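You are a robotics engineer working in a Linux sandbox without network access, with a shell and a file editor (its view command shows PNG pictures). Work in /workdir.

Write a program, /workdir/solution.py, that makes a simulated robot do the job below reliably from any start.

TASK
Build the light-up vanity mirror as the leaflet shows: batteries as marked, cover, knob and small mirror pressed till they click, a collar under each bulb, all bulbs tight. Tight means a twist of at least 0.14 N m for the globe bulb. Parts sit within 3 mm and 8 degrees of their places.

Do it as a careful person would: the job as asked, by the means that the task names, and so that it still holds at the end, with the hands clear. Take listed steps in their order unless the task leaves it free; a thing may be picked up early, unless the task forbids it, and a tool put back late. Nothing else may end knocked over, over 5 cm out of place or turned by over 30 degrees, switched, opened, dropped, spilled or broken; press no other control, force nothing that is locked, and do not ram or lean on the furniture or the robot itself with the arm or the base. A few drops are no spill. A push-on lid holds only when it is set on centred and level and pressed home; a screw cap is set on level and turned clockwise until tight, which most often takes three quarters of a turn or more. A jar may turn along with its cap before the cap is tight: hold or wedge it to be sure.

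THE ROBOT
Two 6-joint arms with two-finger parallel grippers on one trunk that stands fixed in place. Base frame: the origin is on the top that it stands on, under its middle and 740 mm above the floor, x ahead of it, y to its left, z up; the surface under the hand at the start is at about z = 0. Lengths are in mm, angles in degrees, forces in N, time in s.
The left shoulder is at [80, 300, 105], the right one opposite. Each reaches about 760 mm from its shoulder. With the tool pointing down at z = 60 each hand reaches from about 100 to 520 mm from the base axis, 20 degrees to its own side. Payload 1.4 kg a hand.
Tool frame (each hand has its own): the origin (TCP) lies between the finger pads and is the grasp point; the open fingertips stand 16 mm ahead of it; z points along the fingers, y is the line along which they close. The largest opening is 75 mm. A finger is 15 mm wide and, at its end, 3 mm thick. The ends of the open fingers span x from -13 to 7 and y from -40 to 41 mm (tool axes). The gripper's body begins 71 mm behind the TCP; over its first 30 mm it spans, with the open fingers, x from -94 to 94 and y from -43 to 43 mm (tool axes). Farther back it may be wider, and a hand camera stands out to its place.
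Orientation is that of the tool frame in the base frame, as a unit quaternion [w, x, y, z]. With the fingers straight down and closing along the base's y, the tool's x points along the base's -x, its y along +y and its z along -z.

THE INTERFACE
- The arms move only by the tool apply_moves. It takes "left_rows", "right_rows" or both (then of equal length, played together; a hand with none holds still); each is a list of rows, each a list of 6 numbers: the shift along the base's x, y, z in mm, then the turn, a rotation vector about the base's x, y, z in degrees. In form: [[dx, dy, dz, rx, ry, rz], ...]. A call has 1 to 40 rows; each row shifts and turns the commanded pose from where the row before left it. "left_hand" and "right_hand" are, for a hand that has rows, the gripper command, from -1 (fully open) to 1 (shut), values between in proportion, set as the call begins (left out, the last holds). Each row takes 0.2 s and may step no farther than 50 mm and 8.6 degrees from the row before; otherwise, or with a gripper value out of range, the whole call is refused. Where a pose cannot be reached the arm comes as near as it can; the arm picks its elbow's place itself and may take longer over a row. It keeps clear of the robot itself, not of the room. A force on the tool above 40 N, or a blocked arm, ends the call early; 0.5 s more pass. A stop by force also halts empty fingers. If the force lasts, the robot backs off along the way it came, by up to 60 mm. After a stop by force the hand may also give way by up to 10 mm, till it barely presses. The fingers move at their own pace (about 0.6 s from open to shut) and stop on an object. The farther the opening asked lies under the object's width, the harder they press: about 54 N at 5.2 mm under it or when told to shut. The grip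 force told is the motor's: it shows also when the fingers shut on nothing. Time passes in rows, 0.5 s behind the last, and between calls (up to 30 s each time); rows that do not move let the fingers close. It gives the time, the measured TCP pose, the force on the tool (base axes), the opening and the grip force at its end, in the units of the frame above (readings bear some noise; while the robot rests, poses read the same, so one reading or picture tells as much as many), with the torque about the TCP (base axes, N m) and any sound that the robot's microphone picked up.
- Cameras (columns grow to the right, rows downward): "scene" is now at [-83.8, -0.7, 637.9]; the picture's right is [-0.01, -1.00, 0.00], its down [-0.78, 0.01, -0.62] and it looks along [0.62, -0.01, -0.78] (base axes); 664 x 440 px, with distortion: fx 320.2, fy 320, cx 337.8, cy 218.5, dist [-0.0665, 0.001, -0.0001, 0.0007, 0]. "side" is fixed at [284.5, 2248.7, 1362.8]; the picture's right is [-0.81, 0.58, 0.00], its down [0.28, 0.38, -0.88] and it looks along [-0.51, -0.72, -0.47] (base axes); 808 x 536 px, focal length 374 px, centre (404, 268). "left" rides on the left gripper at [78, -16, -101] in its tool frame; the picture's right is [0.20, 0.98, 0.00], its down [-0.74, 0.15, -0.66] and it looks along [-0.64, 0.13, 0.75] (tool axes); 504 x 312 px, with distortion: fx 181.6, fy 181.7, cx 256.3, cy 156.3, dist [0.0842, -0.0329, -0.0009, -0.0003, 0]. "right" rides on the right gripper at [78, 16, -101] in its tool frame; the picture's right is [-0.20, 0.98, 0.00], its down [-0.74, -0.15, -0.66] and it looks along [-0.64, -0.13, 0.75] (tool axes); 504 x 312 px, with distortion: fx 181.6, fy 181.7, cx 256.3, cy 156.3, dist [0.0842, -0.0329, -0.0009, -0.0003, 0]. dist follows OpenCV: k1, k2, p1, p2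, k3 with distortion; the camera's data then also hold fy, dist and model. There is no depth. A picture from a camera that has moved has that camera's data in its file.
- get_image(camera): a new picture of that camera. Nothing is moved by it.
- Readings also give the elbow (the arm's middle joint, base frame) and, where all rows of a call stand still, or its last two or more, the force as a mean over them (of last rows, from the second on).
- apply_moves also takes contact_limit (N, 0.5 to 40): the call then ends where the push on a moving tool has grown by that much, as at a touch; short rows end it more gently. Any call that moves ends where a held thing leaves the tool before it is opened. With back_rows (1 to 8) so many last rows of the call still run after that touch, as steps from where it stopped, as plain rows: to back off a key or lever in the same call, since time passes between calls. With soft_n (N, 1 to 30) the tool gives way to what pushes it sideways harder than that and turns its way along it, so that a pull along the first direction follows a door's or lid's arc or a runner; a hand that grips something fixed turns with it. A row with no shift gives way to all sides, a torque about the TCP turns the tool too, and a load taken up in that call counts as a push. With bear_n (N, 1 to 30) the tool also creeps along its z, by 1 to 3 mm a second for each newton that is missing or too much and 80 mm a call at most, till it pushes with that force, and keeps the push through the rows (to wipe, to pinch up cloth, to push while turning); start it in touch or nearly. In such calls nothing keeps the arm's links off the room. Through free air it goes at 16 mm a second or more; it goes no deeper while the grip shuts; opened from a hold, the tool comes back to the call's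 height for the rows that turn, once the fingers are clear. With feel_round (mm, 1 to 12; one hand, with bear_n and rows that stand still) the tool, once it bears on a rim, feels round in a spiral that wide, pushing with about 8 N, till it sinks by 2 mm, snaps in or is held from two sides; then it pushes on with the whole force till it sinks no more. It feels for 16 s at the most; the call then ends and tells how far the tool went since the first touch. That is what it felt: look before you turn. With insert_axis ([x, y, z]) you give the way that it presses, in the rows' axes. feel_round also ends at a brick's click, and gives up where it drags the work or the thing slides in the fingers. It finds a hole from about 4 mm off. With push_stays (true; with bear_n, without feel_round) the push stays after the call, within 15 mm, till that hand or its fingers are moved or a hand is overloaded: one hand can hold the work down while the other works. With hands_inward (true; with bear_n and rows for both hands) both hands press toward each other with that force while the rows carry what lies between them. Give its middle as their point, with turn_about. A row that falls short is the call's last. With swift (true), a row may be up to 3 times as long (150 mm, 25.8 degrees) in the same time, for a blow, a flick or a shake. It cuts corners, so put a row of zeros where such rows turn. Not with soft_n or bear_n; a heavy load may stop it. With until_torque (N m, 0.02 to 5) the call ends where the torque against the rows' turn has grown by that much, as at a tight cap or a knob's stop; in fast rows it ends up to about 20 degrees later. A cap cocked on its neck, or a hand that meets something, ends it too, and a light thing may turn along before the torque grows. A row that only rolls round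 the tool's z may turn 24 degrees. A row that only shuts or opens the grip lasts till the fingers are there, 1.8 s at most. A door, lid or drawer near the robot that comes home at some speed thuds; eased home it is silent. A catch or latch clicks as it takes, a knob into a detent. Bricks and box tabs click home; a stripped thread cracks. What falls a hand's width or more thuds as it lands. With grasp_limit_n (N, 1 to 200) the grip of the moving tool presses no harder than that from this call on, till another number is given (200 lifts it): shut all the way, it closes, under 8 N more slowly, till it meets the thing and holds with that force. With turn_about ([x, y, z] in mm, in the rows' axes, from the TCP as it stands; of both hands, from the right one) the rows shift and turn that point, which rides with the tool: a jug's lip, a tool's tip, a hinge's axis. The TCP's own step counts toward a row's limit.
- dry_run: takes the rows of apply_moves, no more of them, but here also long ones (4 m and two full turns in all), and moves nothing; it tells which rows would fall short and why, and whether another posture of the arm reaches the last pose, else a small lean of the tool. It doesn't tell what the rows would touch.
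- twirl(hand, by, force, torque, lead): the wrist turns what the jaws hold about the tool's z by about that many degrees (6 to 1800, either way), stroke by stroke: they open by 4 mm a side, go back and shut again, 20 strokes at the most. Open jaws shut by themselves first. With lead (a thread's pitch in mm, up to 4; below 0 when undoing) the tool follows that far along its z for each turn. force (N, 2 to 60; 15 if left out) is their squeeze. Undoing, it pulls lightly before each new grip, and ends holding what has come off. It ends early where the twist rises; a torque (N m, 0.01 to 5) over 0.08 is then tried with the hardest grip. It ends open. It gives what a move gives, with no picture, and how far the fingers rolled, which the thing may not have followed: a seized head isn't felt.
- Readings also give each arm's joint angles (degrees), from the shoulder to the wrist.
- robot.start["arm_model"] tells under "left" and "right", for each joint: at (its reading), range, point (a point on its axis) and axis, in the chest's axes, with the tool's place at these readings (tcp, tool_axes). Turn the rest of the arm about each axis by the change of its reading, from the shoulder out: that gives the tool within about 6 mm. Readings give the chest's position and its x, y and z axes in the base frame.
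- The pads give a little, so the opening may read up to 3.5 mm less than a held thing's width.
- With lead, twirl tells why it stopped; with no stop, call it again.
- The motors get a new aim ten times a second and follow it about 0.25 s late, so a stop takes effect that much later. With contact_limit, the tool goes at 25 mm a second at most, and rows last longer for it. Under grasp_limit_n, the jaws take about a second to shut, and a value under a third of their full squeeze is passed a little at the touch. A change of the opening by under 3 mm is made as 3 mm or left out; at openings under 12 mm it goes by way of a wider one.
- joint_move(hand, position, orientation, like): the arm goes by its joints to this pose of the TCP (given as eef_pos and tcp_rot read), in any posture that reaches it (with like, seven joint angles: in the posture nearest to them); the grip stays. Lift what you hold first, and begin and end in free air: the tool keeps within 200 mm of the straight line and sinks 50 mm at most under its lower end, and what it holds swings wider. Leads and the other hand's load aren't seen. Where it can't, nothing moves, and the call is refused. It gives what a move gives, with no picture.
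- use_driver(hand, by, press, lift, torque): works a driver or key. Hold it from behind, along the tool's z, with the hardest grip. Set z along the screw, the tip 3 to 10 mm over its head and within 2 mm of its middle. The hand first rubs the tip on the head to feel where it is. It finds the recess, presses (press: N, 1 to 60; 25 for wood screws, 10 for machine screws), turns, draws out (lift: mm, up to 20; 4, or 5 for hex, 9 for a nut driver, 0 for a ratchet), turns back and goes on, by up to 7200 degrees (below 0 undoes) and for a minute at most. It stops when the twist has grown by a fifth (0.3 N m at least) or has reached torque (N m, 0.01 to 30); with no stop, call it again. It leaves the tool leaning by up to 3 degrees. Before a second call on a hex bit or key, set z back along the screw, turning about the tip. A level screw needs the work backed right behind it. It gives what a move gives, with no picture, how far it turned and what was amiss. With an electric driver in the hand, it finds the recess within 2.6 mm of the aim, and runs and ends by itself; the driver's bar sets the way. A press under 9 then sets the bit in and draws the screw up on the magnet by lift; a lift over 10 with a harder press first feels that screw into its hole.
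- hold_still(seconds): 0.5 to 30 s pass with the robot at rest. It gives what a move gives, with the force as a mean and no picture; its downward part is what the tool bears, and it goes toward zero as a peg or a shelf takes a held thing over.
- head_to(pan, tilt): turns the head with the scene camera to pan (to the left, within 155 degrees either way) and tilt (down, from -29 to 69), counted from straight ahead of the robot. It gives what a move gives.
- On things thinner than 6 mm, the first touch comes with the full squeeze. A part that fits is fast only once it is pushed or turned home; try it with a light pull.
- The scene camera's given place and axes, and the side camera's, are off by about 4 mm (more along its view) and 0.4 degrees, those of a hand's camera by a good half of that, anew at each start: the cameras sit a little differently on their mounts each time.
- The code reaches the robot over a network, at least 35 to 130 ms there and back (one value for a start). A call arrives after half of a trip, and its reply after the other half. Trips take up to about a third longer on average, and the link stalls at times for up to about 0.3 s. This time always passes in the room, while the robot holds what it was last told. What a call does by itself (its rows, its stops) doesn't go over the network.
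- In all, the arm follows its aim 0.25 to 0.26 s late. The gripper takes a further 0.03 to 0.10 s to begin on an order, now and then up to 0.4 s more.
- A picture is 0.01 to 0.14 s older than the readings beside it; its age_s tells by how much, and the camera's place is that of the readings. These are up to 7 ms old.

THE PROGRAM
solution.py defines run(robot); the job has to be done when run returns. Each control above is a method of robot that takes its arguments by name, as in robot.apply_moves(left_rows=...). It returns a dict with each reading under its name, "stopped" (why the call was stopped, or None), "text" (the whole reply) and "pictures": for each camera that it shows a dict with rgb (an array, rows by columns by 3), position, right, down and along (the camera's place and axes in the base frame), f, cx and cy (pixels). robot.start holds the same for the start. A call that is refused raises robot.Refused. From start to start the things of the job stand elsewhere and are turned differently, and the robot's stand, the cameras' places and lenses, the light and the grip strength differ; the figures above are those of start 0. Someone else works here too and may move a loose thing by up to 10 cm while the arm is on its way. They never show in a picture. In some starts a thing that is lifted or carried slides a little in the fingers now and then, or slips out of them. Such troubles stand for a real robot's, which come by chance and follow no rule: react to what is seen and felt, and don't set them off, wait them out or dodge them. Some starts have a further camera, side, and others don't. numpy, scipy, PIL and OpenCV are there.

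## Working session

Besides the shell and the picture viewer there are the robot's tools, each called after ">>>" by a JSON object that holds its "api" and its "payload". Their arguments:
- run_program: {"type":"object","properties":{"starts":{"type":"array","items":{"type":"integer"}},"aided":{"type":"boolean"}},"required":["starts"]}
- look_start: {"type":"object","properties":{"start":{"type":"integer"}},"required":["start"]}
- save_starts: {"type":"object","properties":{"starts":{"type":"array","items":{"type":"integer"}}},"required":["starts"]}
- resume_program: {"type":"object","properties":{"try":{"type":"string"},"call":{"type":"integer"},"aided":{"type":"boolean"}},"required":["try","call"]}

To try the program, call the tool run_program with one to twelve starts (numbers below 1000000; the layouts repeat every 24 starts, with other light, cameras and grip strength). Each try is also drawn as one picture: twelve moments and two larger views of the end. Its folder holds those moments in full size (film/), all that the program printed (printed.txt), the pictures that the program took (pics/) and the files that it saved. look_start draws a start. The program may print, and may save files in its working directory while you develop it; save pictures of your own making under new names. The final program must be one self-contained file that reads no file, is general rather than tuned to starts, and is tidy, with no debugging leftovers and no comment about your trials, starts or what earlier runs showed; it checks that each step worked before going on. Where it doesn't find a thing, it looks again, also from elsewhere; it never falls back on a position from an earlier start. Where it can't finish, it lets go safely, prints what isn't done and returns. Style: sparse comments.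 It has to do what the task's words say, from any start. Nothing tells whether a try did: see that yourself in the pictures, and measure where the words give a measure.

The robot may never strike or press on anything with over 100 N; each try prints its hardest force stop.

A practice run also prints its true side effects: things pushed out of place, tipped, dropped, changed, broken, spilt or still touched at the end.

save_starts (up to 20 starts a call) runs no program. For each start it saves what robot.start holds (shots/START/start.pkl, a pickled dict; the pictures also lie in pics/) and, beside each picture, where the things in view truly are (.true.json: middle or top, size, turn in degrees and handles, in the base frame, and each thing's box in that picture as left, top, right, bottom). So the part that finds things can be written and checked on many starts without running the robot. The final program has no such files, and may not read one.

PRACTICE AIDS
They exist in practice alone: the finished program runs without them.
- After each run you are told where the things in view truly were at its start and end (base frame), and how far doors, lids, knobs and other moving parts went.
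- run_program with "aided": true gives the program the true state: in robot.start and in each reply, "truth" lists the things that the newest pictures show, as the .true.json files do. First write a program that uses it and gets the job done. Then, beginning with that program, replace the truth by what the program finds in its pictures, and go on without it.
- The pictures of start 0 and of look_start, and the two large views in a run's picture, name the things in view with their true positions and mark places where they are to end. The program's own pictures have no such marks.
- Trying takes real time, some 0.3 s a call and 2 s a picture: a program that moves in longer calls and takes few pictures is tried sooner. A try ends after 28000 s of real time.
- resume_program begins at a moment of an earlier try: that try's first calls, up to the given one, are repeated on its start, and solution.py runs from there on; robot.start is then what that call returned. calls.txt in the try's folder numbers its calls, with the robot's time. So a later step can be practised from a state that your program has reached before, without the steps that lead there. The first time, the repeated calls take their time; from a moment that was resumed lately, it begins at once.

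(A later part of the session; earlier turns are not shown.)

>>> {"api": "run_program", "payload": {"starts": [3,17,32,33], "aided": true}}

```text
start 3: the program ran to its end; ended at 2001 s after 982 calls; force stops 0; side effects: none; picture: runs/029_start3/film.png
truly, at the start (base frame, mm): bulb collar middle [345.0, 519.0, 15.0], turned -89.0 degrees; bulb collar middle [325.0, 442.0, 17.0], turned 176.0 degrees; bulb collar middle [321.0, -216.0, 17.0], turned -48.0 degrees; bulb collar middle [420.0, -248.0, 17.0], turned -90.0 degrees; globe bulb middle [178.0, 447.0, 17.0], turned 77.0 degrees; globe bulb middle [335.0, 310.0, 44.0], turned -90.0 degrees; globe bulb middle [494.0, 379.0, 25.0], turned -177.0 degrees; globe bulb middle [477.0, -177.0, 25.0], turned 63.0 degrees; battery middle [360.0, -322.0, 15.0], turned -100.0 degrees; battery middle [328.0, -407.0, 7.0], turned 38.0 degrees; battery cover middle [488.0, 457.0, 18.0], turned -3.0 degrees; magnifying mirror middle [501.0, -280.0, 15.0], turned 117.0 degrees; mirror frame middle [345.0, 70.0, 29.0], turned -90.0 degrees; pink pyjama shorts middle [376.0, -534.0, 34.0], its own corners (two of the hem, then the upper outer ends) [[386.0, -488.0, 1.0], [257.0, -497.0, 1.0], [258.0, -601.0, 5.0], [406.0, -627.0, 2.0]], the middle of its top edge [300.0, -554.0, 1.0], 18% lying open; craft board middle [450.0, 70.0, 15.0], turned -90.0 degrees; leaflet middle [594.0, 70.0, 141.0], turned -90.0 degrees
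truly, at the end (base frame, mm): bulb collar middle [442.0, 207.0, 39.0], turned -179.0 degrees; bulb collar middle [300.0, 208.0, 39.0], turned -162.0 degrees; bulb collar middle [371.0, 207.0, 39.0], turned 87.0 degrees; globe bulb middle [371.0, 208.0, 65.0], turned 120.0 degrees; globe bulb middle [442.0, 208.0, 65.0], turned -135.0 degrees; globe bulb middle [300.0, 208.0, 65.0], turned 140.0 degrees; battery cover middle [245.0, 102.0, 40.0], turned -90.0 degrees; magnifying mirror middle [323.0, 8.0, 40.0], turned 162.0 degrees; mirror frame middle [345.0, 70.0, 29.0], turned -90.0 degrees; pink pyjama shorts middle [376.0, -534.0, 34.0], its own corners (two of the hem, then the upper outer ends) [[386.0, -488.0, 1.0], [257.0, -497.0, 1.0], [258.0, -601.0, 5.0], [406.0, -627.0, 2.0]], the middle of its top edge [300.0, -554.0, 1.0], 18% lying open; craft board middle [450.0, 70.0, 15.0], turned -90.0 degrees; leaflet middle [593.0, 64.0, 141.0], turned -90.0 degrees
trying again: out of reach
trying again: the frame is not where it was
trying again: the frame is not where it was
trying again: no collar was in sight
trying again: the frame is not where it was
trying again: the bulb lies otherwise
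trying again: out of reach
trying again: the bulb is not home
trying again: the bulb lies otherwise
trying again: the bulb lies otherwise
trying again: the bulb lies otherwise
job.fill(seat)
    ~~~~~~~~^^^^^^
  File "solution.py", line 2011, in fill
    super().fill(seat)
    ~~~~~~~~~~~~^^^^^^
  File "solution.py", line 1867, in fill
    self.recover()
    ~~~~~~~~~~~~^^
  File "solution.py", line 1995, in recover
    if TROUBLES>MAXT: raise RuntimeError('too many troubles')
                      ^^^^^^^^^^^^^^^^^^^^^^^^^^^^^^^^^^^^^^^
RuntimeError: too many troubles

start 17: the program ran to its end; ended at 2704 s after 1425 calls; force stops 0; side effects: none; picture: runs/029_start17/film.png
truly, at the start (base frame, mm): bulb collar middle [78.0, 566.0, 9.0], turned -155.0 degrees; bulb collar middle [286.0, 652.0, 17.0], turned 4.0 degrees; bulb collar middle [351.0, 616.0, 17.0], turned -2.0 degrees; bulb collar middle [235.0, -24.0, 17.0], turned 152.0 degrees; bulb collar middle [230.0, -162.0, 9.0], turned -102.0 degrees; bulb collar middle [403.0, -44.0, 17.0], turned 66.0 degrees; globe bulb middle [111.0, 640.0, 17.0], turned -107.0 degrees; globe bulb middle [163.0, 521.0, 24.0], turned 178.0 degrees; globe bulb middle [420.0, 631.0, 25.0], turned 67.0 degrees; globe bulb middle [162.0, 119.0, 25.0], turned -178.0 degrees; globe bulb middle [486.0, 66.0, 25.0], turned 62.0 degrees; globe bulb middle [431.0, 57.0, 25.0], turned 4.0 degrees; battery middle [185.0, -73.0, 15.0], turned -90.0 degrees; battery middle [173.0, -143.0, 11.0], turned -80.0 degrees; battery middle [261.0, -135.0, 7.0], turned -3.0 degrees; battery cover middle [285.0, 713.0, 18.0], turned 0.0 degrees
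truly, at the end (base frame, mm): bulb collar middle [391.0, 457.0, 39.0], turned 34.0 degrees; bulb collar middle [391.0, 182.0, 39.0], turned 77.0 degrees; bulb collar middle [320.0, 457.0, 39.0], turned 170.0 degrees; bulb collar middle [249.0, 457.0, 39.0], turned 166.0 degrees; bulb collar middle [320.0, 181.0, 39.0], turned 16.0 degrees; bulb collar middle [249.0, 181.0, 39.0], turned 126.0 degrees; globe bulb middle [249.0, 457.0, 65.0], turned 150.0 degrees; globe bulb middle [320.0, 457.0, 65.0], turned -56.0 degrees; globe bulb middle [391.0, 457.0, 65.0], turned 147.0 degrees; globe bulb middle [250.0, 181.0, 65.0], turned -152.0 degrees; globe bulb middle [321.0, 181.0, 65.0], turned -144.0 degrees; globe bulb middle [392.0, 181.0, 65.0], turned 148.0 degrees; battery cover middle [194.0, 350.0, 40.0], turned 90.0 degrees; dimmer knob middle [195.0, 204.0, 39.0], turned -45.0 degrees; magnifying mirror middle [273.0, 257.0, 40.0], turned 41.0 degrees; pink pyjama shorts middle [326.0, -283.0, 33.0], its own corners (two of the hem, then the upper outer ends) [[336.0, -238.0, 1.0], [207.0, -247.0, 1.0], [208.0, -351.0, 6.0], [356.0, -377.0, 2.0]], the middle of its top edge [250.0, -304.0, 1.0], 18% lying open
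trying again: no hold on the battery
trying again: no hold on the battery
trying again: the battery lies otherwise
trying again: the cover lies otherwise
trying again: the left arm was stopped: stopped in row 3 (left hand): the arm was blocked; the commanded pose is now the measured one
trying again: no collar was in sight
trying again: no hold on the bulb
trying again: out of reach
trying again: no hold on the bulb
trying again: the bulb does not go in
the mirror is built

start 32: the program ran to its end; ended at 2613 s after 1423 calls; force stops 0; side effects: none; picture: runs/029_start32/film.png
truly, at the start (base frame, mm): bulb collar middle [34.0, 482.0, 9.0], turned 4.0 degrees; bulb collar middle [431.0, 487.0, 17.0], turned 80.0 degrees; bulb collar middle [265.0, 558.0, 17.0], turned 166.0 degrees; bulb collar middle [200.0, -98.0, 17.0], turned -90.0 degrees; bulb collar middle [285.0, -98.0, 17.0], turned -90.0 degrees; bulb collar middle [495.0, -121.0, 17.0], turned -28.0 degrees; globe bulb middle [204.0, 501.0, 25.0], turned -6.0 degrees; globe bulb middle [285.0, 460.0, 44.0], turned -90.0 degrees; globe bulb middle [431.0, 601.0, 25.0], turned -163.0 degrees; globe bulb middle [155.0, -21.0, 25.0], turned 118.0 degrees; globe bulb middle [285.0, -20.0, 44.0], turned -90.0 degrees; globe bulb middle [367.0, -72.0, 25.0], turned -30.0 degrees; battery middle [187.0, -194.0, 16.0], turned 102.0 degrees; battery middle [191.0, -285.0, 7.0], turned -174.0 degrees; battery middle [325.0, -157.0, 15.0], turned -127.0 degrees; battery cover middle [285.0, 613.0, 18.0], turned 0.0 degrees
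truly, at the end (base frame, mm): bulb collar middle [251.0, 359.0, 39.0], turned -176.0 degrees; bulb collar middle [393.0, 82.0, 39.0], turned 108.0 degrees; bulb collar middle [393.0, 358.0, 39.0], turned 14.0 degrees; bulb collar middle [322.0, 358.0, 39.0], turned -74.0 degrees; bulb collar middle [322.0, 82.0, 39.0], turned 15.0 degrees; bulb collar middle [250.0, 82.0, 39.0], turned -11.0 degrees; globe bulb middle [322.0, 82.0, 65.0], turned -159.0 degrees; globe bulb middle [393.0, 82.0, 65.0], turned -106.0 degrees; globe bulb middle [236.0, 316.0, 49.0], turned 37.0 degrees; globe bulb middle [393.0, 358.0, 65.0], turned -105.0 degrees; globe bulb middle [322.0, 358.0, 65.0], turned 102.0 degrees; battery cover middle [196.0, 252.0, 40.0], turned -90.0 degrees; dimmer knob middle [196.0, 105.0, 39.0], turned 22.0 degrees; magnifying mirror middle [274.0, 158.0, 40.0], turned 166.0 degrees; mirror frame middle [296.0, 220.0, 29.0], turned -90.0 degrees; craft board middle [400.0, 220.0, 15.0], turned -90.0 degrees
trying again: the right arm was stopped: stopped in row 1 (right hand): the held thing left the tool; the commanded pose is now the measured one
trying again: the collar does not go in
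trying again: the bulb lies otherwise
trying again: the bulb lies otherwise
trying again: the bulb does not go in
trying again: no hold on the bulb
trying again: the bulb is not home
trying again: the bulb lies otherwise
trying again: the bulb lies otherwise
trying again: no hold on the bulb
trying again: no hold on the bulb
job.fill(seat)
    ~~~~~~~~^^^^^^
  File "solution.py", line 2011, in fill
    super().fill(seat)
    ~~~~~~~~~~~~^^^^^^
  File "solution.py", line 1867, in fill
    self.recover()
    ~~~~~~~~~~~~^^
  File "solution.py", line 1995, in recover
    if TROUBLES>MAXT: raise RuntimeError('too many troubles')
                      ^^^^^^^^^^^^^^^^^^^^^^^^^^^^^^^^^^^^^^^
RuntimeError: too many troubles

start 33: the simulator could not run this start; take another
```

```bash
cd /workdir && ls runs | tail -8 && cat dev/brief.sh && for r in runs/029_*; do echo $r; tail -1 $r/log.txt; done; dev/brief.sh runs/029_start3 170
```

```text
028_start3
028_start4
028_start8
028_start9
029_start17
029_start3
029_start32
029_start33
#!/bin/bash
# brief.sh dir : log without routine lines
grep -v -E '^    (peck|go)|^  sight|heard.: .snap|^  File|^    [a-z~^]|^  press clicked|confirm [0-9]+ True' $1/log.txt | sed -E 's/ \[\[.*//; s/ +/ /g' | cut -c1-${2:-170}
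runs/029_start17
END call 1425 clock 2703.7 real 4395 cpu 157 MB 388
runs/029_start3
END call 982 clock 2000.7 real 2970 cpu 109 MB 435
runs/029_start32
END call 1423 clock 2613.3 real 4128 cpu 142 MB 390
runs/029_start33
  spot 890 0.52 [ 201.7 -320.3   25.8] t73 true [201, -318, 25] y-8 t74
SCAN 814 call 62 bul88(-10,240,57) col86(-20,372,17) col80(75,-318,18) col77(-93,391,18) bat77(-16,-478,7) bul77(-95,-240,57) bul77(161,310,29) bat76(-109,-393,13) bat75(
== seat 0 battery call 62 clock 149.4 frame [360.5 75.4 0.7]
PLAN battery right cost 21 spread 34 tilts 10 10 [ 16.2 -392.7 15.2 -100.2 0.2] -> [-100. -28. 37.] 0s call 62
 spot 66 0.60 [ 15.1 -392.3 14.2] t1 true [15, -392, 15] y-100 t0
 spot 68 0.62 [ 15.9 -392.7 14.6] t2 true [15, -392, 15] y-100 t0
 shut 13.2 z 28.2 [0.2 0.1 0.5]
 weigh 73 [-0.1 0.4 -2. -0.1 -0.7 0.7] 0.75 12.8
MB 435
== seat 1 battery call 93 clock 203.4 frame [360.1 75.2 0.7]
PLAN battery right cost 20 spread 34 tilts 10 14 [-108.8 -393. 15. -89.5 0.1] -> [-100. 32. 37.] 0s call 93
 spot 96 0.71 [-108.8 -393.4 14.5] t1 true [-110, -393, 15] y-90 t0
 spot 98 0.72 [-109.1 -393.7 14.2] t2 true [-110, -393, 15] y-90 t0
 shut 13.4 z 28.8 [-0. -0.9 1.3]
 weigh 103 [-0.3 0.4 -1.7 0.3 -0.6 -0.1] 0.68 12.8
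== seat 2 battery call 116 clock 236.9 frame [360.4 75. 0.6]
RELAY battery right cost 21 spread 34 tilts 0 0 [ -15.4 -477.4 7.1 37.4 0.4] -> [-200. -0.1 7. ] 8s call 116
 spot 119 0.72 [ -17.1 -476.7 7.2] t1 true [-17, -477, 7] y38 t0
 spot 121 0.72 [ -16.3 -477. 6.9] t2 true [-17, -477, 7] y38 t0
 shut 13.4 z 20.9 [-0.8 0.4 0.4]
 weigh 126 [-0.1 0.2 -0.6 0.3 0.8 1.1] 0.63 13.0
 weigh 128 [-0.3 -0.1 -0.6 0.3 1.1 0.5] 0.34 13.0
PLAN battery left cost 17 spread 34 tilts 0 0 [-200.2 -0.3 7. -30.5 0. ] -> [-100. 92. 37.] 0s call 131
 spot 135 0.81 [-199.9 0.8 8.4] t1 true [-200, 1, 7] y-31 t10
 spot 137 0.69 [-199.4 0.2 6.8] t2 true [-200, 1, 7] y-31 t10
 shut 13.4 z 19.5 [-1.6 -0.1 1. ]
 weigh 142 [-0.7 0.2 -2.9 0.1 -0.6 -0.9] 0.69 13.0
== seat 3 cover call 155 clock 310.4 frame [359.9 75.4 0.8]
PLAN cover left cost 22 spread 50 tilts 10 10 [132.9 388.1 18.3 176.6 1.3] -> [-100. 32. 40.] 0s call 155
 spot 158 0.89 [140.6 386.5 18. ] t0 true [143, 387, 18] y-3 t0
 spot 160 0.87 [142. 387.8 17.6] t0 true [143, 387, 18] y-3 t0
 shut 29.5 z 29.7 [-0.6 0.6 -0.9]
 weigh 165 [-0.8 -0.2 -1.5 0.2 -1.1 0. ] 0.80 28.8
== seat 4 knob call 178 clock 344.3 frame [360. 75.4 1. ]
PLAN knob right cost 6 spread 46 tilts 1 0 [ -83.4 -455.1 8.7 -1. 1. ] -> [-100. -115. 39.] 0s call 178
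 spot 182 0.74 [ -83.7 -453.2 7.9] t0 true [-82, -454, 8] y172 t0
 spot 184 0.63 [ -83.3 -453.2 7.7] t1 true [-82, -454, 8] y172 t0
 shut 25.5 z 18.4 [-0.1 -0.3 1.1]
 weigh 189 [-0.5 0.3 -1.1 0.1 -0.6 -0.1] 0.65 24.9
== seat 5 small mirror call 207 clock 388.7 frame [359.3 75.1 0.9]
PLAN small mirror right cost 7 spread 75 tilts 12 10 [ 156.9 -350.6 17.1 -0.8 1.9] -> [-22. -62. 40.] 0s call 207
 spot 210 0.52 [ 154.2 -352.7 16. ] t9 true [156, -350, 15] y117 t0
PRINT trying again: out of reach
PLAN small mirror right cost 14 spread 75 tilts 12 20 [ 155. -352.4 18.3 -0.3 9.1] -> [-22. -62. 40.] 0s call 214
 spot 218 0.52 [ 154.1 -350.3 19.1] t12 true [156, -350, 15] y117 t0
 spot 220 0.64 [ 152.6 -350.2 19.1] t1 true [156, -350, 15] y117 t0
 shut 55.0 z 32.0 [-1.2 1.4 -0.9]
 weigh 225 [-3. 0.6 2.9 -0.9 0.3 0.3] 0.78 54.3
== seat 6 collar call 241 clock 441.6 frame [359.6 74.7 0.8]
PLAN collar left cost 9 spread 64 tilts 1 0 [-91.3 392.1 17.9 -3.7 0.7] -> [ 97. 138. 39.] 1s call 241
 spot 245 0.85 [-91.4 391.3 17.3] t1 true [-93, 391, 17] y-48 t0
 spot 247 0.87 [-91.1 392.2 17.2] t1 true [-93, 391, 17] y-48 t0
 shut 42.2 z 24.6 [-0.2 -0.1 -0.3]
 weigh 252 [-0.3 0. -2.6 0.2 -0.2 0.2] 0.88 41.8
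MB 435
== seat 7 collar call 263 clock 476.9 frame [360.2 75. 0.6]
PLAN collar right cost 16 spread 64 tilts 11 10 [ 75.9 -317.5 18. 0.3 0.9] -> [ 97. -138. 39.] 1s call 263
 spot 267 0.75 [ 75.6 -318.7 17.8] t1 true [75, -318, 17] y-90 t0
 spot 269 0.79 [ 75.6 -318.4 18.5] t1 true [75, -318, 17] y-90 t0
 shut 42.5 z 27.4 [-0.1 0.5 -0.2]
 weigh 274 [-0.9 0.3 -1.6 -0.2 0.3 -0. ] 0.81 41.8
PRINT trying again: the frame is not where it was
SCAN 113 call 290 col86(-24,-287,20) col59(74,-319,19) bul31(121,-267,34)
PLAN collar right cost 17 spread 64 tilts 11 10 [ -94.7 -317.8 17.2 -1.1 0.9] -> [ 97. -138. 39.] 1s call 290
 spot 293 0.79 [ -95.3 -318.7 17. ] t1 true [-95, -318, 17] y-90 t0
 spot 295 0.79 [ -95.1 -318.5 17.9] t1 true [-95, -318, 17] y-90 t0
 shut 43.3 z 27.6 [-0.5 -1.5 0.1]
 weigh 300 [-0.4 0.4 -1.3 -0.5 0.8 -0.1] 0.79 42.9
PRINT trying again: the frame is not where it was
SCAN 111 call 317 bul64(-95,-240,57) col50(-97,-319,17) bul36(-180,-258,22)
PLAN collar right cost 17 spread 64 tilts 11 10 [ -96.9 -319.2 17.1 -0.8 0.6] -> [ 97. -138. 39.] 0s call 317
 spot 320 0.79 [ -95.7 -319.3 17.2] t1 true [-97, -319, 17] y-90 t0
 spot 322 0.78 [ -95.6 -319.6 18.4] t1 true [-97, -319, 17] y-90 t0
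 shut 42.2 z 26.8 [-1.7 0.1 -1.5]
 weigh 327 [-1.2 0.4 -2.3 -0.9 0.8 0.2] 0.80 41.8
== seat 8 collar call 338 clock 614.0 frame [357.8 74.2 0.8]
PLAN collar left cost 6 spread 64 tilts 0 0 [-16.7 373.2 17.4 -1.3 0.4] -> [ 26. 138. 39.] 0s call 338
 spot 342 0.82 [-17.2 372.9 16.8] t1 true [-20, 372, 17] y176 t0
 spot 344 0.84 [-17. 373. 16.8] t1 true [-20, 372, 17] y176 t0
 shut 43.3 z 24.7 [ 0.5 -0.1 -0.2]
 weigh 349 [-0.1 0.1 -2.8 0.2 -0.1 0.1] 0.90 42.9
== seat 9 collar call 360 clock 648.0 frame [358.8 74.6 0.6]
PLAN collar right cost 9 spread 64 tilts 10 10 [ 75.9 -318.2 18.8 -8.8 1.2] -> [ 26. -138. 39.] 0s call 360
 spot 364 0.78 [ 74.7 -317.8 17.6] t1 true [74, -318, 17] y-90 t0
 spot 366 0.79 [ 74.6 -317.6 18.3] t1 true [74, -318, 17] y-90 t0
 shut 43.3 z 27.6 [-1.2 -0.5 -0.1]
 weigh 371 [-1.7 0.3 -1.3 -1.1 0.1 -0.1] 0.88 42.7
== seat 10 collar call 382 clock 681.1 frame [360.8 74.6 0.7]
PLAN collar left cost 6 spread 64 tilts 10 10 [ 1.2 450.6 16.9 -1.2 0.4] -> [-45. 138. 39.] 0s call 382
 spot 386 0.86 [ -2. 450.6 15.9] t16 true [0, 449, 15] y-89 t16
 spot 388 0.87 [ -2.3 450.6 16.8] t16 true [0, 449, 15] y-89 t16
 shut 43.3 z 23.6 [-0.5 -0.6 -0.3]
 weigh 393 [-1.7 -0.2 -3.3 0.2 -0.2 0. ] 0.86 42.9
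== seat 11 collar call 404 clock 714.6 frame [360.1 75.4 0.8]
SCAN 956 call 435 bul89(-10,240,57) bul73(-95,-240,58) bul72(-170,366,22) bul71(161,310,29) bul63(127,-258,29) col52(-24,-287,19) bul36(-179,-258,33)
PRINT trying again: no collar was in sight
PLAN collar right cost 7 spread 64 tilts 1 0 [ -23.8 -286.7 19.3 -0.2 0.9] -> [ -45. -138. 39.] 0s call 438
 spot 442 0.81 [ -23. -287.4 15.9] t2 true [-24, -286, 17] y-48 t0
 spot 444 0.70 [ -23.3 -287. 16.5] t1 true [-24, -286, 17] y-48 t0
 shut 43.3 z 25.4 [-1.6 0.1 1.1]
 weigh 449 [-0.5 0.2 -1.8 -0.5 0.7 -0. ] 0.89 42.9
== seat 12 bulb call 466 clock 829.8 frame [359.8 75.4 0.8]
PLAN bulb left cost 16 spread 60 tilts 25 25 [ -9.5 240.3 56.9 -0.8 0. ] -> [ 97. 138. 78.] 1s call 466
 spot 470 0.70 [ -9.5 240.1 44.2] t0 true [-10, 240, 44] y-90 t0
 spot 472 0.74 [ -9.7 240. 44.3] t0 true [-10, 240, 44] y-90 t0
 shut 38.9 z 58.2 [-0.7 1.2 -1.7]
 weigh 477 [-3.2 0.5 -1.2 1. -0.9 -0.5] 0.84 38.7
 screw True 1150 idle -0.05 8 5 4 -1 1 3 23 48 35 true [97, 138, 66] y16 t0
MB 435
== seat 13 bulb call 537 clock 997.5 frame [360.9 75.7 0.6]
PLAN bulb right cost 14 spread 60 tilts 25 25 [ -95.5 -240.2 57.8 -0.6 0.1] -> [ 97. -138. 78.] 1s call 537
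 spot 541 0.72 [ -95.2 -240.7 44.2] t0 true [-95, -240, 44] y-90 t0
 spot 543 0.68 [ -95.3 -240.8 44.4] t0 true [-95, -240, 44] y-90 t0
 shut 39.2 z 59.6 [-0.6 -0.2 0.6]
 weigh 548 [-2. 0.4 -0.2 0.6 -0.1 -0.1] 0.84 38.9
PRINT trying again: the frame is not where it was
 screw True 1150 idle 0.04 5 8 6 6 4 5 7 5 26 30 39 true [97, -138, 65] y-1 t0
== seat 14 bulb call 629 clock 1205.5 frame [360.1 74.8 0.6]
PLAN bulb right cost 28 spread 60 tilts 3 45 [-179.2 -257.5 34.9 -43.7 44.2] -> [ 26. 138. 78.] 0s call 629
 spot 632 0.74 [-189.2 -254.7 17.6] t75 true [-190, -255, 16] y-122 t74
PRINT trying again: the bulb lies otherwise
RELAY bulb left cost 34 spread 60 tilts 13 15 [160.9 310.9 28.8 0.4 74.6] -> [-40.6 361. 28. ] 6s call 637
 spot 640 0.65 [148.1 308.6 26.5] t87 true [149, 309, 25] y-177 t74
PRINT trying again: out of reach
RELAY bulb left cost 30 spread 60 tilts 2 0 [-170.6 366.9 21.7 -109. 73.1] -> [-100.7 360.8 28. ] 6s call 644
 spot 647 0.81 [-167.5 377.9 16.9] t74 true [-167, 377, 17] y77 t74
 spot 649 0.73 [-167.3 378.6 17.2] t73 true [-167, 377, 17] y77 t74
 shut 38.9 z 25.0 [-3.1 0.2 1.5]
 weigh 654 [-1.6 -0. 0.8 0.1 -3.6 0.4] 0.60 38.9
 weigh 656 [-1.9 0.1 0.8 0.2 -3. 0.8] 0.71 38.9
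PLAN bulb left cost 28 spread 60 tilts 33 40 [-100.7 360.8 28. 149.3 73.5] -> [ 26. 138. 78.] 0s call 659
 spot 662 0.74 [-93.8 355.6 24. ] t72 true [-93, 355, 24] y-5 t74
 spot 664 0.84 [-92.8 355.5 24.5] t73 true [-93, 355, 24] y-5 t74
 shut 39.2 z 30.7 [-3. -0.8 0.4]
 weigh 669 [ 1.4 0.2 0.4 1.6 0.2 -0.3] 0.82 38.9
 screw True 1255 idle 0.02 4 5 9 9 11 4 29 31 15 15 35 23 true [26, 138, 66] y-86 t0
== seat 15 bulb call 743 clock 1469.0 frame [359.9 74.3 0.5]
PLAN bulb right cost 34 spread 60 tilts 25 55 [-176.9 -259.7 21. -66.2 74.8] -> [ 26. -138. 78.] 0s call 743
 spot 747 0.79 [-188.8 -254.8 16.3] t73 true [-190, -255, 16] y-122 t74
 spot 749 0.64 [-188.8 -254.7 17.9] t74 true [-190, -255, 16] y-122 t74
 shut 38.9 z 25.7 [-1.1 -1.8 1.9]
 weigh 754 [-2.5 0.1 1.1 -0.6 -2.5 0.2] 0.79 38.9
 screw True 1150 idle 0.04 6 5 4 8 9 8 26 29 32 true [26, -138, 66] y81 t0
== seat 16 bulb call 815 clock 1637.4 frame [360.4 74.8 0.7]
RELAY bulb right cost 55 spread 49 tilts 16 26 [ 126.7 -257.3 34. -133.6 60.9] -> [-259.4 -159.9 20. ] 9s call 815
 spot 818 0.76 [ 132.8 -247.2 25.9] t74 true [132, -247, 25] y63 t74
 spot 820 0.62 [ 132.7 -247.6 25.2] t74 true [132, -247, 25] y63 t74
 shut 38.9 z 36.1 [ 0.8 -1.3 -0.2]
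 weigh 825 [-3.8 0. -1.8 -0.1 -3.8 -0.1] 0.63 38.9
 weigh 827 [-3.6 -0. -1.6 -0.4 -1.5 -0.2] 0.60 38.9
PLAN bulb right cost 31 spread 60 tilts 28 45 [-259.4 -159.9 20. -74. 73.5] -> [-45. 138. 78.] 0s call 830
 spot 833 0.55 [-271.7 -155.3 16.6] t73 true [-273, -156, 16] y116 t74
 spot 835 0.42 [-272. -154.2 16.7] t73 true [-273, -156, 16] y116 t74
 shut 39.2 z 23.1 [-2.9 -1.5 0.2]
 weigh 840 [-0.8 -0.2 -1.1 3.1 -6.8 -3.4] 0.67 38.7
 call 849 apply_moves {'heard': 'thud'}
 confirm 855 False 0.21 [-0. 1.7 0.1] 0.0 true [26, 138, 65] y121 t0
PRINT trying again: the bulb is not home
SCAN 108 call 866 bul23(-102,153,51)
PLAN bulb left cost 30 spread 60 tilts 36 40 [-101.6 153.1 50.9 107.7 73.4] -> [-45. 138. 78.] 0s call 866
 spot 869 0.40 [-88.7 156. 46.8] t74 true [26, 138, 65] y121 t0
PRINT trying again: the bulb lies otherwise
RELAY bulb left cost 44 spread 49 tilts 21 0 [-99.4 149.7 50.4 140. 73.7] -> [-100.4 360.3 28. ] 6s call 873
 spot 876 0.33 [-120.3 141.3 45.6] t73 true [26, 138, 65] y121 t0
PRINT trying again: the bulb lies otherwise
RELAY bulb left cost 41 spread 60 tilts 15 28 [161.3 308.7 28. 3.1 87.5] -> [-100.3 360.2 28. ] 6s call 878
 spot 881 0.74 [146.1 308.1 27.7] t84 true [149, 309, 25] y-177 t74
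 spot 883 0.82 [148.9 309.9 25.3] t76 true [149, 309, 25] y-177 t74
 shut 38.9 z 30.8 [-0.6 0.7 -0.5]
 weigh 888 [-0.9 -0.1 -0.7 -0.2 1.2 -0.9] 0.70 38.7
 weigh 890 [-1.4 0.6 -0. -0.4 -0.4 -2.1] 0.61 38.7
PLAN bulb left cost 28 spread 60 tilts 38 35 [-100.3 360.2 28. 119.3 73.5] -> [-45. 138. 78.] 0s call 893
 spot 896 0.86 [-94.9 347.7 24.7] t74 true [-95, 348, 25] y-73 t74
 spot 898 0.70 [-95.2 347.7 24.5] t72 true [-95, 348, 25] y-73 t74
 shut 38.9 z 28.9 [-0.2 -1.8 -0. ]
 weigh 903 [ 1. 0. -3.5 2.2 0.8 -1. ] 0.86 38.7
 screw True 1255 idle 0.03 11 2 6 4 8 10 26 41 14 17 22 22 true [-45, 138, 66] y-70 t0
== seat 17 bulb call 979 clock 1985.5 frame [360.4 75.1 0.6]
PLAN bulb left cost 43 spread 50 tilts 34 40 [-117.1 153. 50. 140.8 73.2] -> [ -45. -138. 78.] 10s call 979
 spot 982 0.40 [-118. 144.8 46.9] t74 true [-45, 138, 65] y140 t0
PRINT trying again: the bulb lies otherwise
Traceback (most recent call last):
RuntimeError: too many troubles

END call 982 clock 2000.7 real 2970 cpu 109 MB 435
```

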